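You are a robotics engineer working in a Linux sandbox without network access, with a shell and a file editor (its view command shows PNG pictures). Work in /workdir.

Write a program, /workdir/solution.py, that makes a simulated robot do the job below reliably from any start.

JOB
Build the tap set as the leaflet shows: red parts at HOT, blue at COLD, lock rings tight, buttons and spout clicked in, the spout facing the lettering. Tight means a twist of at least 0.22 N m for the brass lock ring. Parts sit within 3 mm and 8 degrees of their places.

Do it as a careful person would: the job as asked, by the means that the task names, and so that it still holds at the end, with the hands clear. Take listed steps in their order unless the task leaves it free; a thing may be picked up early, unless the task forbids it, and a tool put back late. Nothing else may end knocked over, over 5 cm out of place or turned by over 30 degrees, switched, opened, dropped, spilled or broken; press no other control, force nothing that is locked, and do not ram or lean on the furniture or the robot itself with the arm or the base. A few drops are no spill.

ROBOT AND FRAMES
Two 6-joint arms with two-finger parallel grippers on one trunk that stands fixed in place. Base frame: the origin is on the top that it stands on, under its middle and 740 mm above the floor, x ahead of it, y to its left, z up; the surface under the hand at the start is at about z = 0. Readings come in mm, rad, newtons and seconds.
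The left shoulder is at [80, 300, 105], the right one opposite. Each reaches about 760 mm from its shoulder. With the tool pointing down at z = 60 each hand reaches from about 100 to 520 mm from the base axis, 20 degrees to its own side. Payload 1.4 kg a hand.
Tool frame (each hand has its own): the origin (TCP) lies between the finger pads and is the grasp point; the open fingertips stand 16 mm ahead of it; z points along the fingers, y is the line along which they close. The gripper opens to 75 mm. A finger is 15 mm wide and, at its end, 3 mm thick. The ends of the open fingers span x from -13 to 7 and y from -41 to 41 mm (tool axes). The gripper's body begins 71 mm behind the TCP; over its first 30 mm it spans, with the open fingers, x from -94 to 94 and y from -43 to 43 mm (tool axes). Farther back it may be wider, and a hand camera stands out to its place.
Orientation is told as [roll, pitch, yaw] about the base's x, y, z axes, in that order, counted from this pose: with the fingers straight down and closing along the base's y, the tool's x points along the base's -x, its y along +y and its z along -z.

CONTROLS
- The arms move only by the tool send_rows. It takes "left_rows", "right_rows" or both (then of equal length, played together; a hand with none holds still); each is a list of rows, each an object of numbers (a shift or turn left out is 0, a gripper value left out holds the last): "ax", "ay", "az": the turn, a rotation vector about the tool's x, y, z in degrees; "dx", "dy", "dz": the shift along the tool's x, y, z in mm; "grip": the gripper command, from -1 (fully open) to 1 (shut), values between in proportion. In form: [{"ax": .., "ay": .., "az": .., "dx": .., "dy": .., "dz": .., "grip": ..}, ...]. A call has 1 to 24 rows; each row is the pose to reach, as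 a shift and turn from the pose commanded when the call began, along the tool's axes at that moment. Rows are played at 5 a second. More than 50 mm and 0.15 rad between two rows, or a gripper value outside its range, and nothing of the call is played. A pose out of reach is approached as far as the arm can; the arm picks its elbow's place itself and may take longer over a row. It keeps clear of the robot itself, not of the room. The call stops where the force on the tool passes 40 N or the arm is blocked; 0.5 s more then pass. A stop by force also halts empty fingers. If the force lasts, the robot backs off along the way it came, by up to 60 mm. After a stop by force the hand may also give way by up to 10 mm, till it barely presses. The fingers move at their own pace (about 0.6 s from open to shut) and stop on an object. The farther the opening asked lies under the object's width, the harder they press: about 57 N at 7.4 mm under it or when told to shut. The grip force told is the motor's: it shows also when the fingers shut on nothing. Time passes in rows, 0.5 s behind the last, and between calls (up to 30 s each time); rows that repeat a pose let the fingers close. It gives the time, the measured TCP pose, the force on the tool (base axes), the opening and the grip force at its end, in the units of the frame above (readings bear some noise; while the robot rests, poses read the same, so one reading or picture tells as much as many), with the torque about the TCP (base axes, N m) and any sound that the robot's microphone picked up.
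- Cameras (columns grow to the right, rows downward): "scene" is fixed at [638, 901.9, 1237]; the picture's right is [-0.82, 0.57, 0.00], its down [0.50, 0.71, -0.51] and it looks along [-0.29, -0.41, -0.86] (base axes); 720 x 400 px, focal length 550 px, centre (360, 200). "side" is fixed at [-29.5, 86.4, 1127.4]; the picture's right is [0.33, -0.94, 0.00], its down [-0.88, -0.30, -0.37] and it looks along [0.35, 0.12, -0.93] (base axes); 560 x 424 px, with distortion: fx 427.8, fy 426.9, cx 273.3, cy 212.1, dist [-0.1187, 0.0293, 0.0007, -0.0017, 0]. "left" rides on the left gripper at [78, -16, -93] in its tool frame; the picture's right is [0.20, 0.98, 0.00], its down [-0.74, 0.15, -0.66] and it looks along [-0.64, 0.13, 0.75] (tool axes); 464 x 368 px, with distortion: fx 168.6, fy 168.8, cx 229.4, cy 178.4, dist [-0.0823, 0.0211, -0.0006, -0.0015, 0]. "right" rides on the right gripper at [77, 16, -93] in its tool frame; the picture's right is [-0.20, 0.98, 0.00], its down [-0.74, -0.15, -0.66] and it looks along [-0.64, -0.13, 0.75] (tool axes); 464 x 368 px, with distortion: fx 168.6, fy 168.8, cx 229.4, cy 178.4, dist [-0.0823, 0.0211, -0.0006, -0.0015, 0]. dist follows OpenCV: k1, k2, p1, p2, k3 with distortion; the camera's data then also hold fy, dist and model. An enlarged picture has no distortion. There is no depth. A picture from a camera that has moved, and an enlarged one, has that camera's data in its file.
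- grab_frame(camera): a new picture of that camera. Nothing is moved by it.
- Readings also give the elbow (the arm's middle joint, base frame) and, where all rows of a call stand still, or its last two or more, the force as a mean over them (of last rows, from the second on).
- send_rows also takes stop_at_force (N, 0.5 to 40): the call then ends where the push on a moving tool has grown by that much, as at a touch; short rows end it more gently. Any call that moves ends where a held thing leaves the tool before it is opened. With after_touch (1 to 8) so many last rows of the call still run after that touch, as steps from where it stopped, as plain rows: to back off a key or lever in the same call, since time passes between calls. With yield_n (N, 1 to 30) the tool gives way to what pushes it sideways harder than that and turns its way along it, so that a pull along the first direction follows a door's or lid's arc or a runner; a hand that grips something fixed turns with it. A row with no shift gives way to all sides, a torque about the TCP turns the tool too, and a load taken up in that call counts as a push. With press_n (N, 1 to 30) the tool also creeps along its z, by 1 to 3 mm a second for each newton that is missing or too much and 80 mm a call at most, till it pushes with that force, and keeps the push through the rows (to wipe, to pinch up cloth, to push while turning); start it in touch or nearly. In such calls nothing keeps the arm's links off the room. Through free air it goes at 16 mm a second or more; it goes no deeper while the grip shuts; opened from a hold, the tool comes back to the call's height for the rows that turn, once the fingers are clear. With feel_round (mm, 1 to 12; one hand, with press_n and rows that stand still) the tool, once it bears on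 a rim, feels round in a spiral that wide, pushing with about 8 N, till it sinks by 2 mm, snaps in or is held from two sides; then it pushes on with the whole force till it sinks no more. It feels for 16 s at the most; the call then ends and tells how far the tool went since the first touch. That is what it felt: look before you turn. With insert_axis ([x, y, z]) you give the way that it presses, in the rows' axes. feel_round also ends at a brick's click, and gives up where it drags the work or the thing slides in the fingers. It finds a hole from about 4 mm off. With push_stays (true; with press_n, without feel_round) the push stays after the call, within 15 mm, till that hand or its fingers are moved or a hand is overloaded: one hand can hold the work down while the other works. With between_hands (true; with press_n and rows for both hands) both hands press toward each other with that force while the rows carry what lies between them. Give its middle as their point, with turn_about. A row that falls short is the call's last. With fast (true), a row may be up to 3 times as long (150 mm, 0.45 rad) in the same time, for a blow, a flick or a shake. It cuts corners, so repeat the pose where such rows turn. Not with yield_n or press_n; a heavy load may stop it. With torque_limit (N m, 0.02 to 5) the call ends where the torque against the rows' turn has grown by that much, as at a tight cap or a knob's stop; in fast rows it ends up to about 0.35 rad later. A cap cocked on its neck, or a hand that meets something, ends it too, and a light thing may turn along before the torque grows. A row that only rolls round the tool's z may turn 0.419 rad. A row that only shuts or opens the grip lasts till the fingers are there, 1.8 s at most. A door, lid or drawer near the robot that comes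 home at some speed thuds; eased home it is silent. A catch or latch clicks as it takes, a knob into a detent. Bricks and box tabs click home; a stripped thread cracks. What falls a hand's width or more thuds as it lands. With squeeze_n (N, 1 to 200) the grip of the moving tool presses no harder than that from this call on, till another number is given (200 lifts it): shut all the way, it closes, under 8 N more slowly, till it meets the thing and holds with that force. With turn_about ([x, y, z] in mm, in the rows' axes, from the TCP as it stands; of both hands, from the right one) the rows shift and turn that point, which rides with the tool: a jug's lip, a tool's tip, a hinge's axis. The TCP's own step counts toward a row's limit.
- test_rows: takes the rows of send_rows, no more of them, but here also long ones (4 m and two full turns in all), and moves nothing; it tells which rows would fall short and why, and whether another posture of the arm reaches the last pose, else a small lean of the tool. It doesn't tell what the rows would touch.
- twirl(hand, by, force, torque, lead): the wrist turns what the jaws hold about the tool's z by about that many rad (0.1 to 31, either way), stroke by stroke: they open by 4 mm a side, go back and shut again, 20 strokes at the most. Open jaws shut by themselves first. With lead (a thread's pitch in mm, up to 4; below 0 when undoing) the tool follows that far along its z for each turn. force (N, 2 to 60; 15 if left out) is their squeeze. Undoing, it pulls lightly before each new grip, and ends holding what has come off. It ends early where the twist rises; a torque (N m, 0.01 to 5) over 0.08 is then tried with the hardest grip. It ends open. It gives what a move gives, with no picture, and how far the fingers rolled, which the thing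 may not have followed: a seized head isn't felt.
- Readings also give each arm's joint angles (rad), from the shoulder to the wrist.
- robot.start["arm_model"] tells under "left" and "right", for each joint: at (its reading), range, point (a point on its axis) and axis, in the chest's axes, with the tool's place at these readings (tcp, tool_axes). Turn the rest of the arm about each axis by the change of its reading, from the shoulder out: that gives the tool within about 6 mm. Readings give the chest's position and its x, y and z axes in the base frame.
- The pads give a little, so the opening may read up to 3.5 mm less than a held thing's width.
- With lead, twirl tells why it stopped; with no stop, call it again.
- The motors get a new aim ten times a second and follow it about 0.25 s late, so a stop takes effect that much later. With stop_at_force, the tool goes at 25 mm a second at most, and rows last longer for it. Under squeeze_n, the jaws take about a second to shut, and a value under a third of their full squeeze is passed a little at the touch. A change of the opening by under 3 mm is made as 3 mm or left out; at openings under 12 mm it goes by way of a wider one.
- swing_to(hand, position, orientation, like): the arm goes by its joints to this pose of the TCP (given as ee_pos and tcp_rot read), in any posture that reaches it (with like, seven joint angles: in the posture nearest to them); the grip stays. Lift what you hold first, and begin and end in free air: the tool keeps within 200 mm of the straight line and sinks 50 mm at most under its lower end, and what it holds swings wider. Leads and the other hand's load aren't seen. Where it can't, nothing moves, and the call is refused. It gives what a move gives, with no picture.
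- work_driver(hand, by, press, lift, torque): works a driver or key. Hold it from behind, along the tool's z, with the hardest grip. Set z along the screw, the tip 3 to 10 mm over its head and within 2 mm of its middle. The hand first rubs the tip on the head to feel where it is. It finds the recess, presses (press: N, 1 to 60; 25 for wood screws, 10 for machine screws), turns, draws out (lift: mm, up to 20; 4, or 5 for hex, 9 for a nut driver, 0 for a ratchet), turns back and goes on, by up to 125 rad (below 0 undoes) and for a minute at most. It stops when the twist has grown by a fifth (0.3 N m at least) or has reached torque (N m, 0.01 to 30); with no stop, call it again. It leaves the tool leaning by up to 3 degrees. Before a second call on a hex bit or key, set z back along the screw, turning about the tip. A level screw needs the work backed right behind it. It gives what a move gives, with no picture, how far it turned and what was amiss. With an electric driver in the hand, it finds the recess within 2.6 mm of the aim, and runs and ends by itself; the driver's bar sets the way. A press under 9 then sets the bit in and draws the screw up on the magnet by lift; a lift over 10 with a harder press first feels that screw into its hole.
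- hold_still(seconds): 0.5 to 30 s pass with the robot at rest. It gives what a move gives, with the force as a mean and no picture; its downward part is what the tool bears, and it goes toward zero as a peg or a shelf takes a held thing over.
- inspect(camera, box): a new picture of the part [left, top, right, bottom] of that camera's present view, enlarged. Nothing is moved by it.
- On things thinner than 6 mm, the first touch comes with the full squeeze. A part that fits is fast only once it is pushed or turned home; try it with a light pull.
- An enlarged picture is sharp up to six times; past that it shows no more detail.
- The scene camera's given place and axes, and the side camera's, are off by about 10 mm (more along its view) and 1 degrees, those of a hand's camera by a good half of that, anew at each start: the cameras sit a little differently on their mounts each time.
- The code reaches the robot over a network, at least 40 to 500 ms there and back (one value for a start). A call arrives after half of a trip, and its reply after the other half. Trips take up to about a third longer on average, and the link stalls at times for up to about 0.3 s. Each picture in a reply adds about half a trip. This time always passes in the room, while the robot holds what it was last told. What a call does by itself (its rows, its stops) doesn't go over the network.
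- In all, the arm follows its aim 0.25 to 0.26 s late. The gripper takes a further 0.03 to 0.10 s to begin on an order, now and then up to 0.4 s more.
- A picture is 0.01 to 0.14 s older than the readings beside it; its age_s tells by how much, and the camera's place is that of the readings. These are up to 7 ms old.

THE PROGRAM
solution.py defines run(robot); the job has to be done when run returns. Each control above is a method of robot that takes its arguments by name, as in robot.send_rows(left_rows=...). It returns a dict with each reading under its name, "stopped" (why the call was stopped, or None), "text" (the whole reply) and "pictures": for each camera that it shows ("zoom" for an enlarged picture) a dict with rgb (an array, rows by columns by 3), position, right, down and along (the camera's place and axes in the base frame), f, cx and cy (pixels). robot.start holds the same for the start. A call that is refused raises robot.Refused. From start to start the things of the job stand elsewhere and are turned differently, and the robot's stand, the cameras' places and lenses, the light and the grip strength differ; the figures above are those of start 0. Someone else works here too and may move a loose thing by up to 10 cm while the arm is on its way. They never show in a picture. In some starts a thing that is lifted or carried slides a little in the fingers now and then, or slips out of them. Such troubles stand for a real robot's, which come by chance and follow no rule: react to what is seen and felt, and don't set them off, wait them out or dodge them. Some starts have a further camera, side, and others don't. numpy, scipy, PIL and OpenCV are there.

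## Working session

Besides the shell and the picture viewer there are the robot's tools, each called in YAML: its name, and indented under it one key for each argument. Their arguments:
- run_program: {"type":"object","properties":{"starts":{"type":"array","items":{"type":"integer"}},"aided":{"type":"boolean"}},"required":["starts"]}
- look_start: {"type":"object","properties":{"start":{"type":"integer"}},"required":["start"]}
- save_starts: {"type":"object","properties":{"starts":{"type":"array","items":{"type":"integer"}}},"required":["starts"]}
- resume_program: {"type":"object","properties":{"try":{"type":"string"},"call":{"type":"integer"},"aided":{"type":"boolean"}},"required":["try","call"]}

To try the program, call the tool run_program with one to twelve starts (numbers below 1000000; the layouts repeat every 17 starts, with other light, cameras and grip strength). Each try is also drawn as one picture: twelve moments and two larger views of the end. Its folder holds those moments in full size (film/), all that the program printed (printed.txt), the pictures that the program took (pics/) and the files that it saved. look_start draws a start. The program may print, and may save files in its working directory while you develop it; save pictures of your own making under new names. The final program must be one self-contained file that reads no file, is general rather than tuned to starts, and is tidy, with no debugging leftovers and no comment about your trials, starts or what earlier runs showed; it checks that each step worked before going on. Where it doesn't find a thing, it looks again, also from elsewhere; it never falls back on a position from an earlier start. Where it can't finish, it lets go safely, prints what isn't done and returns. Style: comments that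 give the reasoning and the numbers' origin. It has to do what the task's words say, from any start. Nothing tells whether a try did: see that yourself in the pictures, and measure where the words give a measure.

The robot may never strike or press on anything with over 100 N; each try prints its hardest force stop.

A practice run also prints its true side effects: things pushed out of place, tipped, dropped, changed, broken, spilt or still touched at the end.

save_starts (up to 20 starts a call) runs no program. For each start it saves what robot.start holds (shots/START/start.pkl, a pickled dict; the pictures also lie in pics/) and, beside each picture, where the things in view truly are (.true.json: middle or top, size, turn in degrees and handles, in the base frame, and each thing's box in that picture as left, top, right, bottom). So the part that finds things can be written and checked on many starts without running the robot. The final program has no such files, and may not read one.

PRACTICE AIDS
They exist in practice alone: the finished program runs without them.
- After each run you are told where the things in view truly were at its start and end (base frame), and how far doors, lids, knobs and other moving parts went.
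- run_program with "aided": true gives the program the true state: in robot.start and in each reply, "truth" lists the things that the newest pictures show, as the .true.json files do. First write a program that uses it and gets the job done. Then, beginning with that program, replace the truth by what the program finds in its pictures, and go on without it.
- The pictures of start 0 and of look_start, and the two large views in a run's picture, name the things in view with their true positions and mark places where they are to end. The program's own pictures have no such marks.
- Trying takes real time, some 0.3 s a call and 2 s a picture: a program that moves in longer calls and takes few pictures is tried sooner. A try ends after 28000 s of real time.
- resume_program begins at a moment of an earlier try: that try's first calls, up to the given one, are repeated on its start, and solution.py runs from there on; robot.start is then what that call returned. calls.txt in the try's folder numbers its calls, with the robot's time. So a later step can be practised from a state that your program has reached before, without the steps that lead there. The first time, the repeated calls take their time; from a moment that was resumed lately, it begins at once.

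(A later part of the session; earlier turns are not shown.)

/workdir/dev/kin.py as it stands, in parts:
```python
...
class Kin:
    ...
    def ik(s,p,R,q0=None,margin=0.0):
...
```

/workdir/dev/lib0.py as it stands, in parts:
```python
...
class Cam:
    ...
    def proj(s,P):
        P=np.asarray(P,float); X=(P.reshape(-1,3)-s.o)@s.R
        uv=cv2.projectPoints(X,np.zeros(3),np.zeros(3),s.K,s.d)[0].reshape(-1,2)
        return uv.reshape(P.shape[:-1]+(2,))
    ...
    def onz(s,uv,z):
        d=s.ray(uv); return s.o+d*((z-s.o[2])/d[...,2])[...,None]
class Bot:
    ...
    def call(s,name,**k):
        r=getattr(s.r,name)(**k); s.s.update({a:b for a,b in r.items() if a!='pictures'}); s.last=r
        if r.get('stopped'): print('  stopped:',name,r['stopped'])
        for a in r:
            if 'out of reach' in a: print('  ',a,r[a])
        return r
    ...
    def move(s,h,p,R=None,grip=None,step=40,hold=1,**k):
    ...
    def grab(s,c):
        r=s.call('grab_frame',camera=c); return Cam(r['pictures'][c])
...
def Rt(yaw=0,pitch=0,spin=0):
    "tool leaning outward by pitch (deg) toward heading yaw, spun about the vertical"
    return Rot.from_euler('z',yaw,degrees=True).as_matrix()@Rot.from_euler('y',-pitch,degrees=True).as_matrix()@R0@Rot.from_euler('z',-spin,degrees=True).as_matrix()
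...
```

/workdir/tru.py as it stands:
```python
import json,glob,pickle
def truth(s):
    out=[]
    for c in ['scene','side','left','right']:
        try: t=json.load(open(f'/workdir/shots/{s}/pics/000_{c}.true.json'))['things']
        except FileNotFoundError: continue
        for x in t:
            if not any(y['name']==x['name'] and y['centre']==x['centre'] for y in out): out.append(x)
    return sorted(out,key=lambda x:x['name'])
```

run_program:
  starts: [12]
  aided: true

```text
start 12: the program ran to its end; ended at 92 s after 98 calls; force stops 0; side effects: none; picture: runs/005_start12/film.png
truly, at the start (base frame, mm): red valve middle [312.0, 143.0, 38.0], turned -12.0 degrees; silver bell cover middle [295.0, -435.0, 19.0], turned -76.0 degrees; gold cross handle middle [411.0, -645.0, 11.0], turned 105.0 degrees; blue valve middle [184.0, -67.0, 38.0], turned 91.0 degrees; silver bell cover middle [450.0, -219.0, 19.0], turned -100.0 degrees; gold cross handle middle [315.0, -560.0, 11.0], turned 59.0 degrees; gold spout collar middle [163.0, 66.0, 7.0], turned -89.0 degrees; brass lock ring middle [180.0, 238.0, 8.0], turned 177.0 degrees; red button middle [185.0, -18.0, 6.0], turned 175.0 degrees; brass lock ring middle [413.0, 236.0, 8.0], turned -59.0 degrees; blue button middle [235.0, -171.0, 6.0], turned -6.0 degrees; silver spout middle [454.0, 78.0, 14.0], turned 164.0 degrees; tap set leaflet middle [631.0, -249.0, 133.0], turned -81.0 degrees; valve block middle [342.0, 69.0, 13.0], turned -92.0 degrees
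truly, at the end (base frame, mm): red valve middle [312.0, 143.0, 38.0], turned -12.0 degrees; silver bell cover middle [295.0, -435.0, 19.0], turned -76.0 degrees; gold cross handle middle [411.0, -645.0, 11.0], turned 105.0 degrees; blue valve middle [184.0, -67.0, 38.0], turned 91.0 degrees; silver bell cover middle [450.0, -219.0, 19.0], turned -100.0 degrees; gold cross handle middle [315.0, -560.0, 11.0], turned 59.0 degrees; gold spout collar middle [163.0, 66.0, 7.0], turned -89.0 degrees; brass lock ring middle [180.0, 238.0, 8.0], turned 177.0 degrees; red button middle [185.0, -18.0, 6.0], turned 175.0 degrees; brass lock ring middle [413.0, 236.0, 8.0], turned -59.0 degrees; blue button middle [235.0, -171.0, 6.0], turned -6.0 degrees; silver spout middle [454.0, 78.0, 14.0], turned 164.0 degrees; valve block middle [342.0, 69.0, 13.0], turned -92.0 degrees; tap set leaflet middle [631.0, -249.0, 133.0], turned -81.0 degrees
   right hand out of reach, approached as far as the arm can row 2 (row 2: joint 4 at its end (1 is at the shoulder); short by 25.0 mm and 0.0 rad)
   left hand out of reach, approached as far as the arm can row 2 (row 2: the arm would meet the robot's body; short by 4.0 mm and 0.0 rad)
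```

```bash
cd /workdir; cat > dev/mont.py <<'E'
import sys,cv2,numpy as np,os
def mont(files,out,cols=3,w=464,flip=False,label=True):
    ims=[]
    for f in files:
        im=cv2.imread(f) if isinstance(f,str) else f
        if flip: im=im[::-1,::-1].copy()
        im=cv2.resize(im,(w,int(im.shape[0]*w/im.shape[1])),interpolation=cv2.INTER_AREA if im.shape[1]>w else cv2.INTER_CUBIC)
        if label and isinstance(f,str): cv2.putText(im,os.path.basename(f)[:-4],(3,12),0,0.42,(0,255,255),1)
        ims.append(im)
    H=max(i.shape[0] for i in ims)
    ims=[np.pad(i,((0,H-i.shape[0]),(0,0),(0,0))) for i in ims]
    while len(ims)%cols: ims.append(ims[0]*0)
    cv2.imwrite(out,np.vstack([np.hstack(ims[i:i+cols]) for i in range(0,len(ims),cols)]))
if __name__=='__main__':
    a=sys.argv[1:]; flip=a[0]=='-f'
    if flip: a=a[1:]
    mont(a[2:],'/workdir/view/a.png',int(a[0]),int(a[1]),flip)
E
ls runs/005_start12; python3 dev/mont.py -f 4 420 runs/005_start12/z_*valve_[01].png runs/005_start12/z_*ring* runs/005_start12/z_*bell* runs/005_start12/z_*handle* runs/005_start12/z_*collar*  runs/005_start12/z_*red_button* runs/005_start12/z_*spout_[01].png
```

```text
calls.txt
film
film.png
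pics
printed.txt
solution.py
z_blue_button_0.png
z_blue_button_1.png
z_blue_valve_0.png
z_blue_valve_1.png
z_brass_lock_ring_0.png
z_brass_lock_ring_1.png
z_gold_cross_handle_0.png
z_gold_cross_handle_1.png
z_gold_spout_collar_0.png
z_gold_spout_collar_1.png
z_red_button_0.png
z_red_button_1.png
z_red_valve_0.png
z_red_valve_1.png
z_silver_bell_cover_0.png
z_silver_bell_cover_1.png
z_silver_spout_0.png
z_silver_spout_1.png
z_valve_block_0.png
z_valve_block_1.png
```

View /workdir/view/a.png

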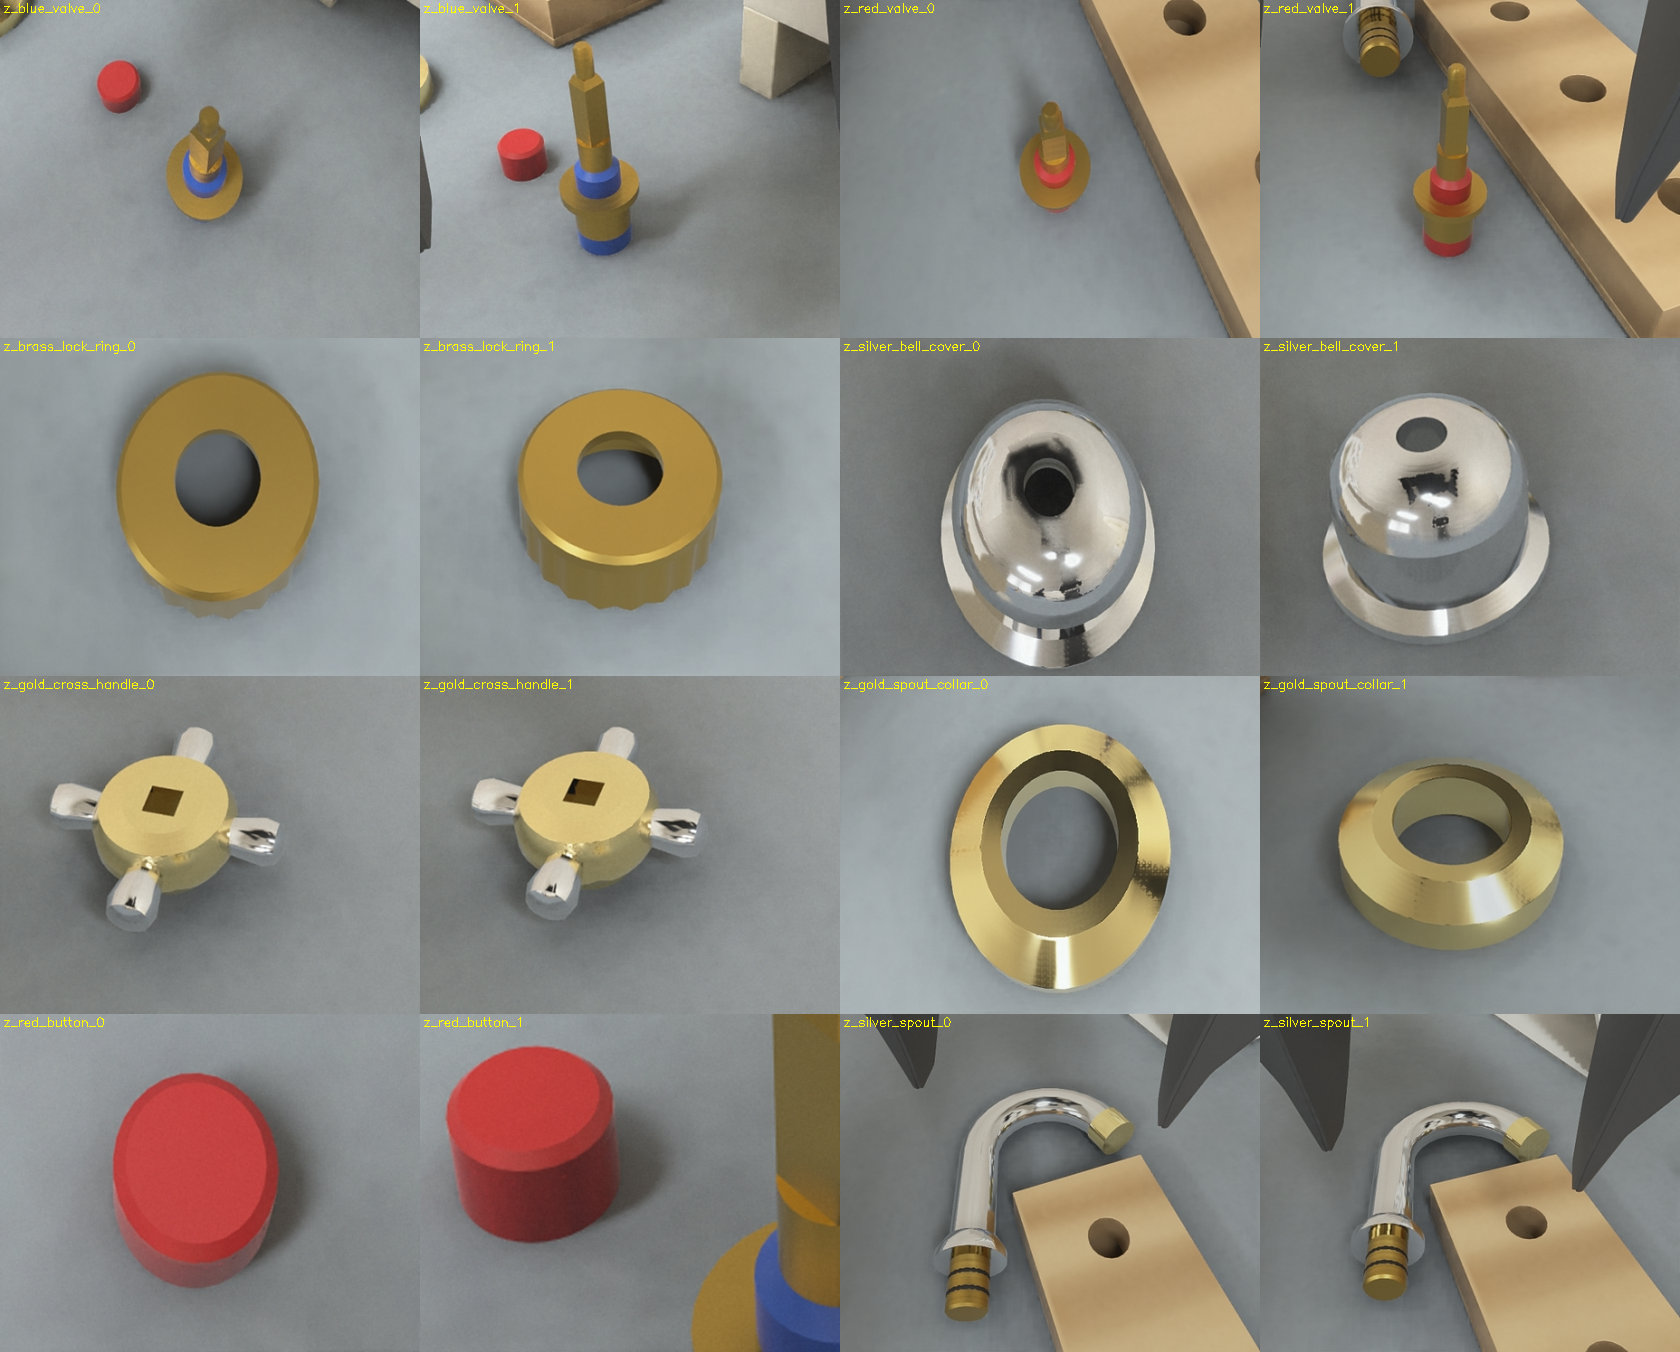

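```bash
cd /workdir; python3 -c "
import sys;sys.path.insert(0,'dev')
from lib0 import *
import json
from tru import *
print(sorted({(x['name'],tuple(x['size'])) for s in range(17) for x in truth(s)}))
c=Cam(json.load(open('runs/003_start2/pics/006_zoom.json')))
print(c.onz([565,173],0),c.onz([579,160],0))
for z in (45,50,55,60):
    P=c.onz([[450,29],[586,92],[240,329],[100,243]],z); print(z,P.round(1)[:,:2].tolist(),np.linalg.norm(P-np.roll(P,1,0),axis=1).round(1))
    print(c.onz([[456,75],[353,139],[237,213]],z+14).round(1).tolist())
c=Cam(json.load(open('shots/12/pics/000_scene.json')))
print(c.onz([[331,158],[369,161]],66))
print(open('runs/005_start12/pics/'+sorted(__import__('os').listdir('runs/005_start12/pics'))[12]).read())
"; cat > solution.py <<'E'
import sys; sys.path.insert(0,'/workdir/dev')
from lib0 import *
def run(robot):
    b=Bot(robot); h='right'; rng=np.random.default_rng(0); D=[]
    C=np.array([335,-210,55.])
    b.move('left',[250,330,170],Rt(0,10))
    b.move(h,[300,-290,175],Rt(0,15))
    while len(D)<50:
        p=C+[rng.uniform(-130,50),rng.uniform(-130,130),0]; p[2]=rng.uniform(125,230)
        R=Rot.from_euler('x',rng.uniform(-20,20),degrees=True).as_matrix()@Rt(rng.uniform(-20,20),rng.uniform(-8,25),rng.uniform(-50,50))
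        if b.K[h].ik(p,R,margin=0.05)[1]>0.5: continue
        o=p+R@[77,16,-93]; al=R@[-0.64,-0.13,0.75]; v=(C-o)/np.linalg.norm(C-o)
        if v@al<np.cos(np.radians(40)) or v@(R@[-0.74,-0.15,-0.66])>-0.1: continue
        b.move(h,p,R,hold=3); b.call('hold_still',seconds=0.5)
        cam=b.grab(h); raw=[b.last['pictures'][h]]
        if len(D)==0: print(b.last['truth'])
        for box in ([0,0,232,184],[116,0,348,184],[232,0,464,184]):
            raw.append(b.call('inspect',camera=h,box=box)['pictures']['zoom'])
        if len(D)==0: print(b.last['truth'])
        D.append(dict(s=dict(b.s,pictures=None),pics=raw))
    pickle.dump(D,open('cal.pkl','wb'))
E
```

```text
[('blue button', (17.0, 17.0, 12.0)), ('blue valve', (25.0, 25.0, 76.0)), ('brass lock ring', (36.0, 36.0, 16.0)), ('gold cross handle', (57.0, 57.0, 22.0)), ('gold spout collar', (54.0, 54.0, 14.0)), ('red button', (17.0, 17.0, 12.0)), ('red valve', (25.0, 25.0, 76.0)), ('silver bell cover', (54.0, 54.0, 38.0)), ('silver spout', (33.0, 108.0, 133.0)), ('tap set leaflet', (420.0, 193.0, 265.0)), ('valve block', (70.0, 200.0, 26.0))]
[ 262.41608677 -427.27094825    0.        ] [ 263.9885684  -445.13195648    0.        ]
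45 [[378.4, -454.1], [270.9, -453.3], [275.8, -137.0], [382.3, -136.6]] [317.5 107.5 316.4 106.5]
[[329.8, -394.6, 59.0], [332.0, -297.1, 59.0], [333.1, -196.6, 59.0]]
50 [[373.8, -447.4], [267.2, -446.6], [271.9, -132.7], [377.6, -132.4]] [315.1 106.7 313.9 105.7]
[[325.5, -388.2, 64.0], [327.7, -291.5, 64.0], [328.7, -191.8, 64.0]]
55 [[369.2, -440.7], [263.4, -439.9], [268.1, -128.5], [373.0, -128.1]] [312.6 105.8 311.5 104.9]
[[321.1, -381.8, 69.0], [323.3, -285.8, 69.0], [324.3, -187.0, 69.0]]
60 [[364.6, -434.0], [259.6, -433.2], [264.3, -124.2], [368.3, -123.8]] [310.2 105.  309.  104. ]
[[316.8, -375.4, 74.0], [319.0, -280.2, 74.0], [320.0, -182.1, 74.0]]
[[ 393.24310976 -103.33422523   66.        ]
 [ 393.11362751 -207.33567353   66.        ]]
{"position": [170.5, 216.9, 192.8], "right": [0.3483, 0.9368, -0.0336], "down": [0.6122, -0.2001, 0.7649], "along": [0.7099, -0.2871, -0.6432], "f": 168.6, "cx": 229.4, "cy": 178.4, "fy": 168.8, "dist": [-0.0823, 0.0211, -0.0006, -0.0015, 0], "model": "radial", "age_s": 0.023}
```

run_program:
  starts: [12]
  aided: true

```text
start 12: the program ran to its end; ended at 201 s after 302 calls; force stops 0; side effects: none; picture: runs/006_start12/film.png
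truly, at the start (base frame, mm): red valve middle [312.0, 143.0, 38.0], turned -12.0 degrees; silver bell cover middle [295.0, -435.0, 19.0], turned -76.0 degrees; gold cross handle middle [411.0, -645.0, 11.0], turned 105.0 degrees; blue valve middle [184.0, -67.0, 38.0], turned 91.0 degrees; silver bell cover middle [450.0, -219.0, 19.0], turned -100.0 degrees; gold cross handle middle [315.0, -560.0, 11.0], turned 59.0 degrees; gold spout collar middle [163.0, 66.0, 7.0], turned -89.0 degrees; brass lock ring middle [180.0, 238.0, 8.0], turned 177.0 degrees; red button middle [185.0, -18.0, 6.0], turned 175.0 degrees; brass lock ring middle [413.0, 236.0, 8.0], turned -59.0 degrees; blue button middle [235.0, -171.0, 6.0], turned -6.0 degrees; silver spout middle [454.0, 78.0, 14.0], turned 164.0 degrees; tap set leaflet middle [631.0, -249.0, 133.0], turned -81.0 degrees; valve block middle [342.0, 69.0, 13.0], turned -92.0 degrees
truly, at the end (base frame, mm): red valve middle [312.0, 143.0, 38.0], turned -12.0 degrees; silver bell cover middle [295.0, -435.0, 19.0], turned -76.0 degrees; gold cross handle middle [411.0, -645.0, 11.0], turned 105.0 degrees; blue valve middle [184.0, -67.0, 38.0], turned 91.0 degrees; silver bell cover middle [450.0, -219.0, 19.0], turned -100.0 degrees; gold cross handle middle [315.0, -560.0, 11.0], turned 59.0 degrees; gold spout collar middle [163.0, 66.0, 7.0], turned -89.0 degrees; brass lock ring middle [180.0, 238.0, 8.0], turned 177.0 degrees; red button middle [185.0, -18.0, 6.0], turned 175.0 degrees; brass lock ring middle [413.0, 236.0, 8.0], turned -59.0 degrees; blue button middle [235.0, -171.0, 6.0], turned -6.0 degrees; silver spout middle [454.0, 78.0, 14.0], turned 164.0 degrees; tap set leaflet middle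 [631.0, -249.0, 133.0], turned -81.0 degrees; valve block middle [342.0, 69.0, 13.0], turned -92.0 degrees
centre': [235.0, -171.0, 6.0], 'size': [17.0, 17.0, 12.0], 'yaw': -6.0, 'tilt': 0, 'foot_top_z': [0.0, 13.0]}, {'name': 'silver spout', 'centre': [454.0, 78.0, 14.0], 'size': [33.0, 108.0, 133.0], 'yaw': 164.0, 'tilt': 93, 'foot_top_z': [-7.0, 35.0]}, {'name': 'tap set leaflet', 'centre': [631.0, -249.0, 133.0], 'size': [420.0, 193.0, 265.0], 'yaw': -81.0, 'tilt': 0, 'foot_top_z': [0.0, 265.0]}, {'name': 'valve block', 'centre': [342.0, 69.0, 13.0], 'size': [70.0, 200.0, 26.0], 'yaw': -92.0, 'tilt': 0, 'foot_top_z': [0.0, 26.0]}]
[{'name': 'red valve', 'centre': [312.0, 143.0, 38.0], 'size': [25.0, 25.0, 76.0], 'yaw': -12.0, 'tilt': 0, 'foot_top_z': [0.0, 76.0]}, {'name': 'silver bell cover', 'centre': [295.0, -435.0, 19.0], 'size': [54.0, 54.0, 38.0], 'yaw': -76.0, 'tilt': 0, 'foot_top_z': [0.0, 38.0]}, {'name': 'gold cross handle', 'centre': [411.0, -645.0, 11.0], 'size': [57.0, 57.0, 22.0], 'yaw': 105.0, 'tilt': 0, 'foot_top_z': [0.0, 22.0]}, {'name': 'blue valve', 'centre': [184.0, -67.0, 38.0], 'size': [25.0, 25.0, 76.0], 'yaw': 91.0, 'tilt': 0, 'foot_top_z': [0.0, 76.0]}, {'name': 'silver bell cover', 'centre': [450.0, -219.0, 19.0], 'size': [54.0, 54.0, 38.0], 'yaw': -100.0, 'tilt': 0, 'foot_top_z': [0.0, 38.0]}, {'name': 'gold cross handle', 'centre': [315.0, -560.0, 11.0], 'size': [57.0, 57.0, 22.0], 'yaw': 59.0, 'tilt': 0, 'foot_top_z': [0.0, 22.0]}, {'name': 'gold spout collar', 'centre': [163.0, 66.0, 7.0], 'size': [54.0, 54.0, 14.0], 'yaw': -89.0, 'tilt': 0, 'foot_top_z': [0.0, 14.0]}, {'name': 'brass lock ring', 'centre': [180.0, 238.0, 8.0], 'size': [36.0, 36.0, 16.0], 'yaw': 177.0, 'tilt': 0, 'foot_top_z': [0.0, 16.0]}, {'name': 'red button', 'centre':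 [185.0, -18.0, 6.0], 'size': [17.0, 17.0, 12.0], 'yaw': 175.0, 'tilt': 0, 'foot_top_z': [0.0, 13.0]}, {'name': 'brass lock ring', 'centre': [413.0, 236.0, 8.0], 'size': [36.0, 36.0, 16.0], 'yaw': -59.0, 'tilt': 0, 'foot_top_z': [0.0, 16.0]}, {'name': 'blue button', 'centre': [235.0, -171.0, 6.0], 'size': [17.0, 17.0, 12.0], 'yaw': -6.0, 'tilt': 0, 'foot_top_z': [0.0, 13.0]}, {'name': 'silver spout', 'centre': [454.0, 78.0, 14.0], 'size': [33.0, 108.0, 133.0], 'yaw': 164.0, 'tilt': 93, 'foot_top_z': [-7.0, 35.0]}, {'name': 'tap set leaflet', 'centre': [631.0, -249.0, 133.0], 'size': [420.0, 193.0, 265.0], 'yaw': -81.0, 'tilt': 0, 'foot_top_z': [0.0, 265.0]}, {'name': 'valve block', 'centre': [342.0, 69.0, 13.0], 'size': [70.0, 200.0, 26.0], 'yaw': -92.0, 'tilt': 0, 'foot_top_z': [0.0, 26.0]}]
```

```bash
cd /workdir; python3 dev/mont.py -f 4 420 $(ls runs/006_start12/pics/*png | sed -n 5,20p)
```

```text
(no output)
```

View /workdir/view/a.png

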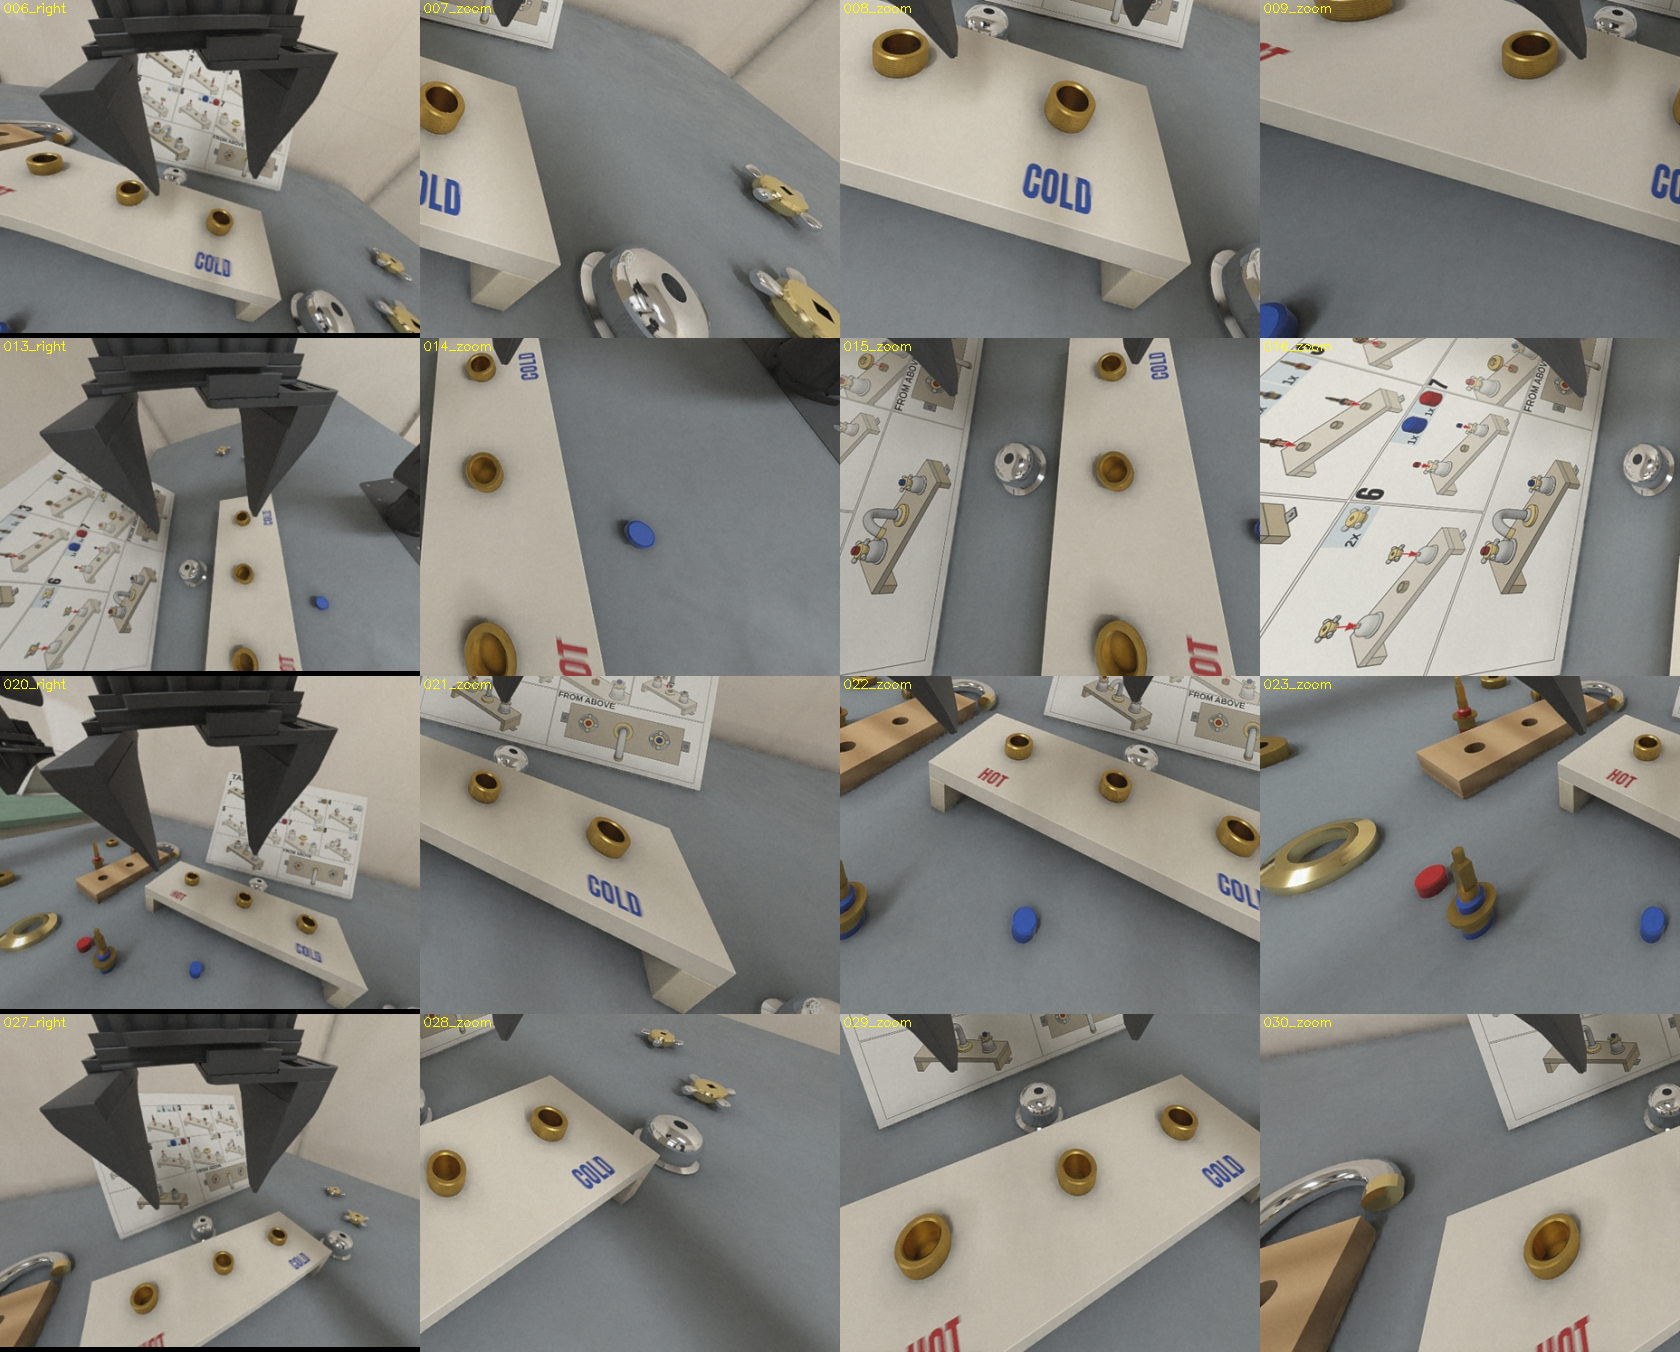

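```bash
cd /workdir; cat > dev/cal1.py <<'E'
import sys; sys.path.insert(0,'/workdir/dev')
from lib0 import *
from scipy.optimize import least_squares
def prj(c,X):
    x=X[:,:2]/X[:,2:]
    if c.d.any():
        k1,k2,p1,p2,k3=c.d; r2=(x*x).sum(1,keepdims=True); a,b=x[:,:1],x[:,1:]
        x=x*(1+k1*r2+k2*r2*r2)+np.hstack([2*p1*a*b+p2*(r2+2*a*a),p1*(r2+2*b*b)+2*p2*a*b])
    return x*[c.K[0,0],c.K[1,1]]+c.K[:2,2]
# dims: L,W,T(slab),S,r,h,xoff,legdepth ; deck frame z=0 at top, x away from lettering
def deck_edges(d,eye):
    L,W,T,S,r,h,xo,H=d; P=[];Tn=[];N=[];kind=[]
    def line(a,b,n,m):
        t=np.linspace(0.04,0.96,m)[:,None]; a=np.array(a,float);b=np.array(b,float)
        P.append(a+(b-a)*t);Tn.append(np.tile((b-a)/np.linalg.norm(b-a),(m,1)));N.append(np.tile(n,(m,1)));kind.append(np.zeros(m))
    for s in (1,-1):
        if s*eye[0]>W+10: line([s*W,-L+22,-T],[s*W,L-22,-T],[0,0,-1],50)
        elif s*eye[0]<W-2: line([s*W,-L,0],[s*W,L,0],[s,0,0],50)
        if s*eye[1]<L-2: line([-W,s*L,0],[W,s*L,0],[0,s,0],24)
    for y in (-S,0,S):
        c=np.array([xo,y,0]); e=eye-c; a0=np.arctan2(e[1],e[0]); D=np.hypot(*e[:2])
        al=np.arccos(min(1,r/D))
        for z,aa in ((h,np.linspace(al+0.15,2*np.pi-al-0.15,16)),(0,np.linspace(-al*0.8,al*0.8,10))):
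            a=a0+aa; u=np.c_[np.cos(a),np.sin(a),0*a]; P.append(c+u*r+[0,0,z]);Tn.append(np.c_[-u[:,1],u[:,0],0*a]);N.append(u);kind.append(np.ones(len(a)))
        for s in (1,-1):
            a=a0+s*al;u=np.array([np.cos(a),np.sin(a),0]);z=np.linspace(0.25,0.75,4)[:,None]*h
            P.append(c+u*r+z*[0,0,1]);Tn.append(np.tile([0,0,1.],(4,1)));N.append(np.tile(u,(4,1)));kind.append(np.ones(4))
    return np.vstack(P),np.vstack(Tn),np.vstack(N).astype(float),np.concatenate(kind).astype(int)
def feats(c):
    if not hasattr(c,'F'):
        f=cv2.GaussianBlur(c.rgb.astype(np.float32),(0,0),0.8); 
        c.F=np.dstack([f[...,0]+0.5*(f[...,0]-f[...,2]),(f[...,0]-f[...,2])/(f.sum(2)+30)*600,f.mean(2)])
    return c.F
def measure(c,R,t,E,rng):
    P,T,N,kind=E; X=P@R.T+t; ok=X[:,2]>20; X[~ok,2]=20
    uv=prj(c,X); tg=prj(c,X+T@R.T*0.1)-uv; n=np.c_[-tg[:,1],tg[:,0]]; n/=np.linalg.norm(n,axis=1)[:,None]+1e-9
    n*=np.sign((n*(prj(c,X+N@R.T*0.1)-uv)).sum(1))[:,None]
    Hh,Ww=c.rgb.shape[:2]; m=4
    ok&=(uv[:,0]>m)&(uv[:,0]<Ww-m)&(uv[:,1]>m)&(uv[:,1]<Hh-m)&(np.abs(X[:,:2]/X[:,2:]).max(1)<1.9)
    s=np.arange(-rng-4,rng+4.01,0.5); G=(uv[:,None]+n[:,None]*s[None,:,None]).astype(np.float32)
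    pr=cv2.remap(feats(c),G[...,0],G[...,1],cv2.INTER_CUBIC,borderMode=cv2.BORDER_REPLICATE)
    f=np.where(kind[:,None]==0,pr[...,0],pr[...,1])
    g=f[:,6:-10]-f[:,10:-6]; ss=s[8:-8]
    lo=np.minimum(pr[:,:-16,2],pr[:,16:,2]); ref=np.percentile(feats(c)[::4,::4,2],80)
    g=g*(np.where(kind[:,None]==0,lo,pr[:,16:,2])>0.5*ref)
    g=np.where((kind[:,None]==0)&((pr[:,16:,1]>15)|(pr[:,:-16,1]>60)),0,g)
    k=np.clip(g.argmax(1),1,len(ss)-2); i=np.arange(len(k)); a,b,cc=g[i,k-1],g[i,k],g[i,k+1]
    off=ss[k]+0.5*np.clip(0.5*(a-cc)/np.minimum(a-2*b+cc,-1e-6),-1,1)
    ok&=(b>10)&(a>0)&(cc>0)&(b>=a)&(b>=cc)
    return ok,uv+n*off[:,None],n
def resid(cams,meas,R,t,E):
    X=E[0]@R.T+t
    return np.concatenate([((prj(c,X[ok])-m[ok])*n[ok]).sum(1) for c,(ok,m,n) in zip(cams,meas)])
def fit(cams,R,t,d,rngs):
    for rng in rngs:
        E=deck_edges(d,-R.T@t); meas=[measure(c,R,t,E,rng) for c in cams]
        f=lambda x:resid(cams,meas,Rot.from_rotvec(x[:3]).as_matrix()@R,t+x[3:],E)
        s=least_squares(f,np.zeros(6),loss='cauchy',f_scale=max(0.5,rng/6),x_scale=[.01]*3+[1]*3)
        R=Rot.from_rotvec(s.x[:3]).as_matrix()@R; t=t+s.x[3:]
    return R,t,meas,s.fun
def coarse(c,R,t,d,span=7,step=1.0):
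    E=deck_edges(d,-R.T@t); X=E[0]@R.T+t; Xi=(E[0]-E[2]*4)@R.T+t; Xo=(E[0]+E[2]*4)@R.T+t
    F=feats(c); best=(-1e9,None); ok=(X[:,2]>30)&(np.abs(X[:,:2]/X[:,2:]).max(1)<1.5); k=E[3][ok]
    for a in np.arange(-span,span+.1,step):
      for b in np.arange(-span,span+.1,step):
        for g in np.arange(-6,6.1,2):
            r=Rot.from_rotvec([a,b,g],degrees=True).as_matrix(); v=[]
            for Y in (Xi,Xo):
                u=prj(c,Y[ok]@r.T).round().astype(int); u=np.clip(u,0,[463,367]); v.append(F[u[:,1],u[:,0],k])
            sc=np.clip(v[0]-v[1],-40,40).sum()
            if sc>best[0]: best=(sc,r)
    return best[1]@R,best[1]@t
if __name__=='__main__':
    D=pickle.load(open('/workdir/runs/006_start12/cal.pkl','rb'))
    d=np.array([160,54,12,100,13.5,14,0,48.]); C=np.array([383,-207,48.]); Rd=np.eye(3)
    out=[];tiles=[]
    for i,e in enumerate(D):
        cams=[Cam(p) for p in e['pics']]; c=cams[0]
        R=c.R.T@Rd; t=c.R.T@(C-c.o)
        R,t=coarse(c,R,t,d,6,1.5)
        R,t,meas,res=fit(cams[:1],R,t,d,[10,6,4])
        R,t,meas,res=fit(cams,R,t,d,[6,4,3])
        out.append((R,t)); Rw=c.R@R; 
        print(i,len(res),(np.abs(res)<1).sum(),np.median(np.abs(res)).round(2),Rot.from_matrix(Rw).as_rotvec(degrees=True).round(1),(c.o+c.R@t).round(1))
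    pickle.dump((d,out),open('/workdir/dev/cal1.pkl','wb'))
E
time python3 dev/cal1.py
```

```text
0 159 123 0.22 [-3.7 10.6 -2.5] [ 365.6 -201.3   42.8]
1 363 258 0.34 [-1.7 31.6  4.2] [ 332.4 -194.6   69.9]
2 476 404 0.32 [-1.   2.9  4.9] [ 333.4 -193.1   62.7]
3 420 343 0.29 [-2.5  3.9  2.8] [ 336.1 -197.    58.2]
4 473 399 0.28 [-0.6 -1.8  4.1] [ 330.6 -192.    70.1]
5 303 263 0.26 [-0.8  3.4  4. ] [ 335.2 -194.5   65.9]
6 419 314 0.43 [0.5 2.5 5. ] [ 342.5 -196.2   66.4]
7 452 356 0.41 [-0.7  2.6  4.6] [ 337.7 -195.5   65.7]
8 345 281 0.29 [-2.6  3.4  3.2] [ 338.6 -201.1   59.5]
9 105 67 0.71 [ 12.8 -11.9   3.5] [ 348.6 -197.    40.5]
10 320 283 0.22 [-3.   1.3  2.2] [ 337.3 -198.8   57.4]
11 319 272 0.23 [-3.1  4.2  2.7] [ 334.2 -194.4   54.9]
12 342 254 0.33 [0.6 3.8 4.1] [ 337.3 -201.5   64.8]
13 397 311 0.41 [-0.5  4.   4.6] [ 338.7 -200.2   65.6]
14 200 180 0.15 [-6.3  9.5 -1.4] [ 366.6 -207.9   27.7]
15 407 316 0.43 [0.4 1.7 5.5] [ 336.2 -189.7   67. ]
16 376 284 0.44 [0.3 3.9 4.8] [ 341.1 -194.7   66. ]
17 555 409 0.38 [-0.4  3.9  4.8] [ 336.4 -193.2   65.4]
18 361 292 0.3 [-1.7  3.6  3.2] [ 336.9 -196.1   60.1]
19 342 280 0.3 [-1.1  1.4  3.8] [ 334.6 -196.3   65. ]
20 383 272 0.21 [-0.6  0.3  4.3] [ 321.2 -204.6   67.9]
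21 91 60 0.51 [ 8.4 -7.7 -3.7] [ 362.7 -219.7   26.8]
22 380 314 0.3 [-2.2  3.2  3.2] [ 334.7 -196.9   60.9]
23 333 241 0.36 [-0.6  4.7  4.2] [ 333.2 -196.1   64.2]
24 206 168 0.33 [-2.1  2.8  3.1] [ 337.1 -201.5   57.4]
25 351 283 0.24 [0.3 1.6 5.6] [ 334.6 -198.7   57.8]
26 462 369 0.36 [-0.2  3.1  4.7] [ 342.7 -195.    67.1]
27 423 310 0.3 [-1.4  4.2  4. ] [ 324.  -199.4   63.4]
28 387 336 0.27 [-2.5  4.   2.9] [ 332.1 -196.    59.2]
29 473 399 0.27 [ 0.2 -1.3  4.6] [ 333.5 -189.1   66.3]
30 372 306 0.43 [-1.6  4.2  3.4] [ 339.4 -193.4   64. ]
31 180 155 0.19 [-7.2 40.4 -3.8] [ 344.3 -202.    93.4]
32 280 248 0.22 [-2.5  3.5  2.8] [ 334.7 -198.2   55.5]
33 442 354 0.23 [-2.2  2.8  2.8] [ 338.1 -191.9   59.3]
34 359 250 0.36 [5.1 1.4 9.7] [ 342.  -184.4   51.7]
35 317 231 0.43 [-1.7  0.4  2.9] [ 336.  -191.1   66.6]
36 266 215 0.21 [-3.   1.6  2.5] [ 340.6 -203.    57.1]
37 335 262 0.46 [-1.5  4.2  4. ] [ 339.2 -194.9   65.2]
38 298 276 0.24 [-2.7  2.8  2.8] [ 333.8 -196.6   57.4]
39 367 287 0.33 [-1.4 18.1  4.4] [ 335.5 -192.5   67.5]
40 394 340 0.23 [-1.8  3.8  2.6] [ 331.8 -186.2   56.8]
41 186 161 0.22 [17.   2.8 17.5] [ 333.9 -191.7   61.4]
42 335 281 0.26 [-2.3  1.9  2.9] [ 339.1 -198.7   62. ]
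43 396 344 0.24 [-2.6  2.9  2.1] [ 331.5 -192.3   58.3]
44 208 156 0.38 [-1.6  3.7  3.6] [ 334.8 -194.3   63.6]
45 320 264 0.27 [-2.6  2.2  3.3] [ 337.5 -200.1   61.3]
46 522 420 0.43 [-0.8  1.9  5. ] [ 333.6 -191.2   65.8]
47 244 222 0.18 [-2.9  3.   2.3] [ 334.8 -195.5   54.1]
48 359 278 0.25 [4.2 3.4 8.1] [ 328.4 -197.2   64.9]
49 197 138 0.34 [-13.2  -4.4  -7.6] [ 369.8 -194.8   16.8]
real	0m9.825s
user	0m9.378s
sys	0m0.277s
```

```bash
cd /workdir; cat > dev/cal2.py <<'E'
from cal1 import *
import json
from scipy.sparse import lil_matrix
c=Cam(json.load(open('/workdir/shots/12/pics/000_scene.json')))
print(c.proj([[185,-18,6],[235,-171,6],[450,-219,19],[335,-195,62]]))
D=pickle.load(open('/workdir/runs/006_start12/cal.pkl','rb'))
d=np.array([160,54,12,100,13.5,14,0,48.]); C=np.array([336,-195,61.]); Rd=Rot.from_rotvec([-1.5,3,3.5],degrees=True).as_matrix()
CS=[[Cam(p) for p in e['pics']] for e in D]; out=[]
for cams in CS:
    c=cams[0]; R=c.R.T@Rd; t=c.R.T@(C-c.o)
    R,t=coarse(c,R,t,d,3,1.5)
    R,t,meas,res=fit(cams[:1],R,t,d,[8,6,4]); R,t,meas,res=fit(cams,R,t,d,[6,4,3]); out.append((R,t))
free=[0,1,2,4,5,6]
for it in range(5):
    # Schur-style Gauss-Newton for the shared dimensions
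    H=np.zeros((6,6));g=np.zeros(6);st=[]
    for i,cams in enumerate(CS):
        R,t,meas,res=fit(cams,*out[i],d,[5,3] if it<3 else [2]); out[i]=(R,t); eye=-R.T@t
        E=deck_edges(d,eye); meas=[measure(c,R,t,E,3) for c in cams]; r0=resid(cams,meas,R,t,E); J=[]
        for k in range(6):
            x=np.zeros(6);x[k]=1e-4; J.append((resid(cams,meas,Rot.from_rotvec(x[:3]).as_matrix()@R,t+x[3:],E)-r0)/1e-4)
        for k in free:
            dd=d.copy();dd[k]+=1e-4; J.append((resid(cams,meas,R,t,deck_edges(dd,eye))-r0)/1e-4)
        J=np.array(J).T; w=1/(1+(r0/0.5)**2); A=J.T@(J*w[:,None]); b=J.T@(w*r0)
        Ai=np.linalg.inv(A[:6,:6]); H+=A[6:,6:]-A[6:,:6]@Ai@A[:6,6:]; g+=b[6:]-A[6:,:6]@Ai@b[:6]
        st.append((len(r0),(np.abs(r0)<0.7).mean(),np.sqrt(np.diag(Ai))*0.5))
    d[free]-=np.linalg.solve(H,g); print(d.round(2),np.mean([s[1] for s in st]))
for i,cams in enumerate(CS):
    c=cams[0];R,t=out[i]
    print(i,st[i][0],round(st[i][1],2),np.degrees(st[i][2][:3]).max().round(2),Rot.from_matrix(c.R@R).as_rotvec(degrees=True).round(1),(c.o+c.R@t).round(1))
pickle.dump((d,out,st),open('/workdir/dev/cal1.pkl','wb'))
ims=[]
for i in (2,6,9,13,20,31):
    c=CS[i][2];R,t=out[i];E=deck_edges(d,-R.T@t);im=cv2.resize(c.rgb[...,::-1],None,fx=2,fy=2)
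    for u in prj(c,E[0]@R.T+t): cv2.circle(im,tuple(int(x) for x in (u*2+0.5)*16),16,(0,0,255),-1,16,4) if abs(u).max()<1000 else 0
    ims.append(im)
from mont import mont
mont(ims,'/workdir/view/a.png',3,600,True)
E
cd dev; time python3 cal2.py
```

```text
[[292.86021105 234.78737299]
 [350.81320671 221.78993162]
 [374.42824466 149.72967117]
 [362.70749454 180.94829418]]
[159.52  53.67  11.97 100.    13.43  12.89   1.45  48.  ] 0.6944157513546181
[159.44  53.65  10.61 100.    13.39  12.45   2.69  48.  ] 0.7660423918497905
[159.35  53.44  10.13 100.    13.39  12.22   3.45  48.  ] 0.8028710828261384
[159.3   53.41   9.73 100.    13.4   12.12   3.9   48.  ] 0.8194394929418485
[159.3   53.58   9.71 100.    13.4   12.08   4.25  48.  ] 0.815623181123081
0 318 0.9 0.08 [-1.3  1.5  4.2] [ 321.3 -195.1   62.3]
1 367 0.72 0.35 [-2.2 30.9  4.1] [ 331.1 -195.4   70. ]
2 525 0.91 0.06 [-1.3  0.8  4.3] [ 328.5 -193.3   64.7]
3 500 0.92 0.07 [-0.5  1.6  4.2] [ 328.9 -194.8   66.1]
4 513 0.64 0.1 [-1.3 -2.3  3.6] [ 328.1 -192.4   73.6]
5 404 0.77 0.12 [ 0.8 -0.   5. ] [ 329.8 -194.7   71.1]
6 399 0.76 0.1 [ 0.3 -1.2  4.6] [ 336.2 -197.4   70.7]
7 453 0.95 0.07 [-0.5 -0.1  4.6] [ 334.  -195.7   67.3]
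8 464 0.88 0.07 [-0.9  1.3  4.4] [ 331.8 -197.1   67. ]
9 339 0.93 0.08 [-0.4  1.   4.3] [ 323.  -200.4   65.8]
10 431 0.94 0.06 [-1.3 -0.6  4.1] [ 326.6 -197.7   65.4]
11 396 0.74 0.1 [-0.3  2.6  4.6] [ 323.4 -188.1   68.7]
12 450 0.71 0.09 [ 0.8 -1.3  4.2] [ 334.  -201.7   66.6]
13 435 0.86 0.1 [-0.6 -1.1  4.5] [ 335.6 -200.3   67.3]
14 345 0.97 0.07 [-1.6  1.   4. ] [ 322.1 -196.1   62.4]
15 466 0.62 0.1 [ 0.2 -3.7  4.6] [ 326.5 -190.7   69.7]
16 387 0.93 0.09 [0.8 0.  4.8] [ 337.6 -194.9   68.3]
17 575 0.63 0.13 [ 0.1 -2.9  4.8] [ 330.3 -193.9   67.1]
18 466 0.8 0.07 [-0.   1.3  4.3] [ 330.6 -194.1   66.9]
19 371 0.86 0.06 [-0.7 -0.5  4.4] [ 330.1 -196.8   66.2]
20 484 0.62 0.17 [-1.6  0.8  3.5] [ 320.2 -202.9   70.2]
21 359 0.87 0.08 [-0.1  0.5  4.6] [ 326.4 -199.6   66.7]
22 459 0.96 0.06 [-0.5  0.8  4.5] [ 328.8 -196.5   66.1]
23 376 0.65 0.1 [ 0.4 -0.8  4.7] [ 327.3 -196.6   67.1]
24 298 0.74 0.22 [ 0.1 -0.5  4.3] [ 329.9 -199.3   67.7]
25 440 0.93 0.07 [-1.  -0.8  4.4] [ 328.2 -202.    64.4]
26 459 0.69 0.16 [-0.2 -6.   4.5] [ 337.2 -194.9   66.4]
27 450 0.66 0.09 [-1.7  0.7  3.7] [ 320.1 -199.9   66.2]
28 459 0.98 0.06 [-0.7  1.5  4.3] [ 325.9 -195.8   64.9]
29 511 0.7 0.11 [ 0.1 -3.2  4.5] [ 332.2 -188.6   66.3]
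30 406 0.67 0.15 [-0.8 -2.3  4.1] [ 331.6 -190.5   65.9]
31 480 0.74 0.09 [0.8 0.3 4.3] [ 324.8 -198.1   69.5]
32 432 0.86 0.07 [-0.3  1.2  4.5] [ 325.7 -195.2   65.6]
33 562 0.67 0.09 [-0.4 -3.5  4.5] [ 326.3 -190.4   65.3]
34 505 0.67 0.09 [ 0.2 -3.2  4.5] [ 321.9 -191.    68.2]
35 356 0.79 0.12 [-1.  -0.8  4.2] [ 329.  -191.8   68.6]
36 404 0.94 0.06 [-1.3 -0.   4.4] [ 330.  -200.2   65.3]
37 357 0.8 0.1 [-0.1  1.5  4.6] [ 334.4 -194.    69. ]
38 358 0.88 0.11 [-0.6 -0.5  4.3] [ 325.5 -196.3   66.9]
39 276 0.82 0.56 [-0.6  5.3  4.5] [ 333.9 -192.6   68.2]
40 425 0.91 0.07 [-0.4  2.3  4.4] [ 323.5 -185.8   62.1]
41 336 0.85 0.16 [-0.  -0.4  4.3] [ 327.9 -195.    68.1]
42 450 0.92 0.05 [-1.   0.3  4.4] [ 332.  -197.8   66.6]
43 436 0.88 0.06 [-1.4  1.5  4. ] [ 323.9 -192.5   62.4]
44 296 0.92 0.16 [1.3 1.5 4.2] [ 330.2 -194.6   70.5]
45 414 0.91 0.06 [-1.1  0.   4.5] [ 331.3 -198.7   66.8]
46 518 0.91 0.07 [-0.8  0.   4.6] [ 329.7 -191.3   67.2]
47 300 0.94 0.1 [-1.   1.4  4.3] [ 323.6 -192.6   63.9]
48 459 0.67 0.16 [-0.3 -2.   4.7] [ 323.7 -197.2   67.4]
49 401 0.77 0.12 [0.4 0.1 4. ] [ 325.9 -201.9   70.3]
real	0m13.652s
user	0m13.315s
sys	0m0.519s
```

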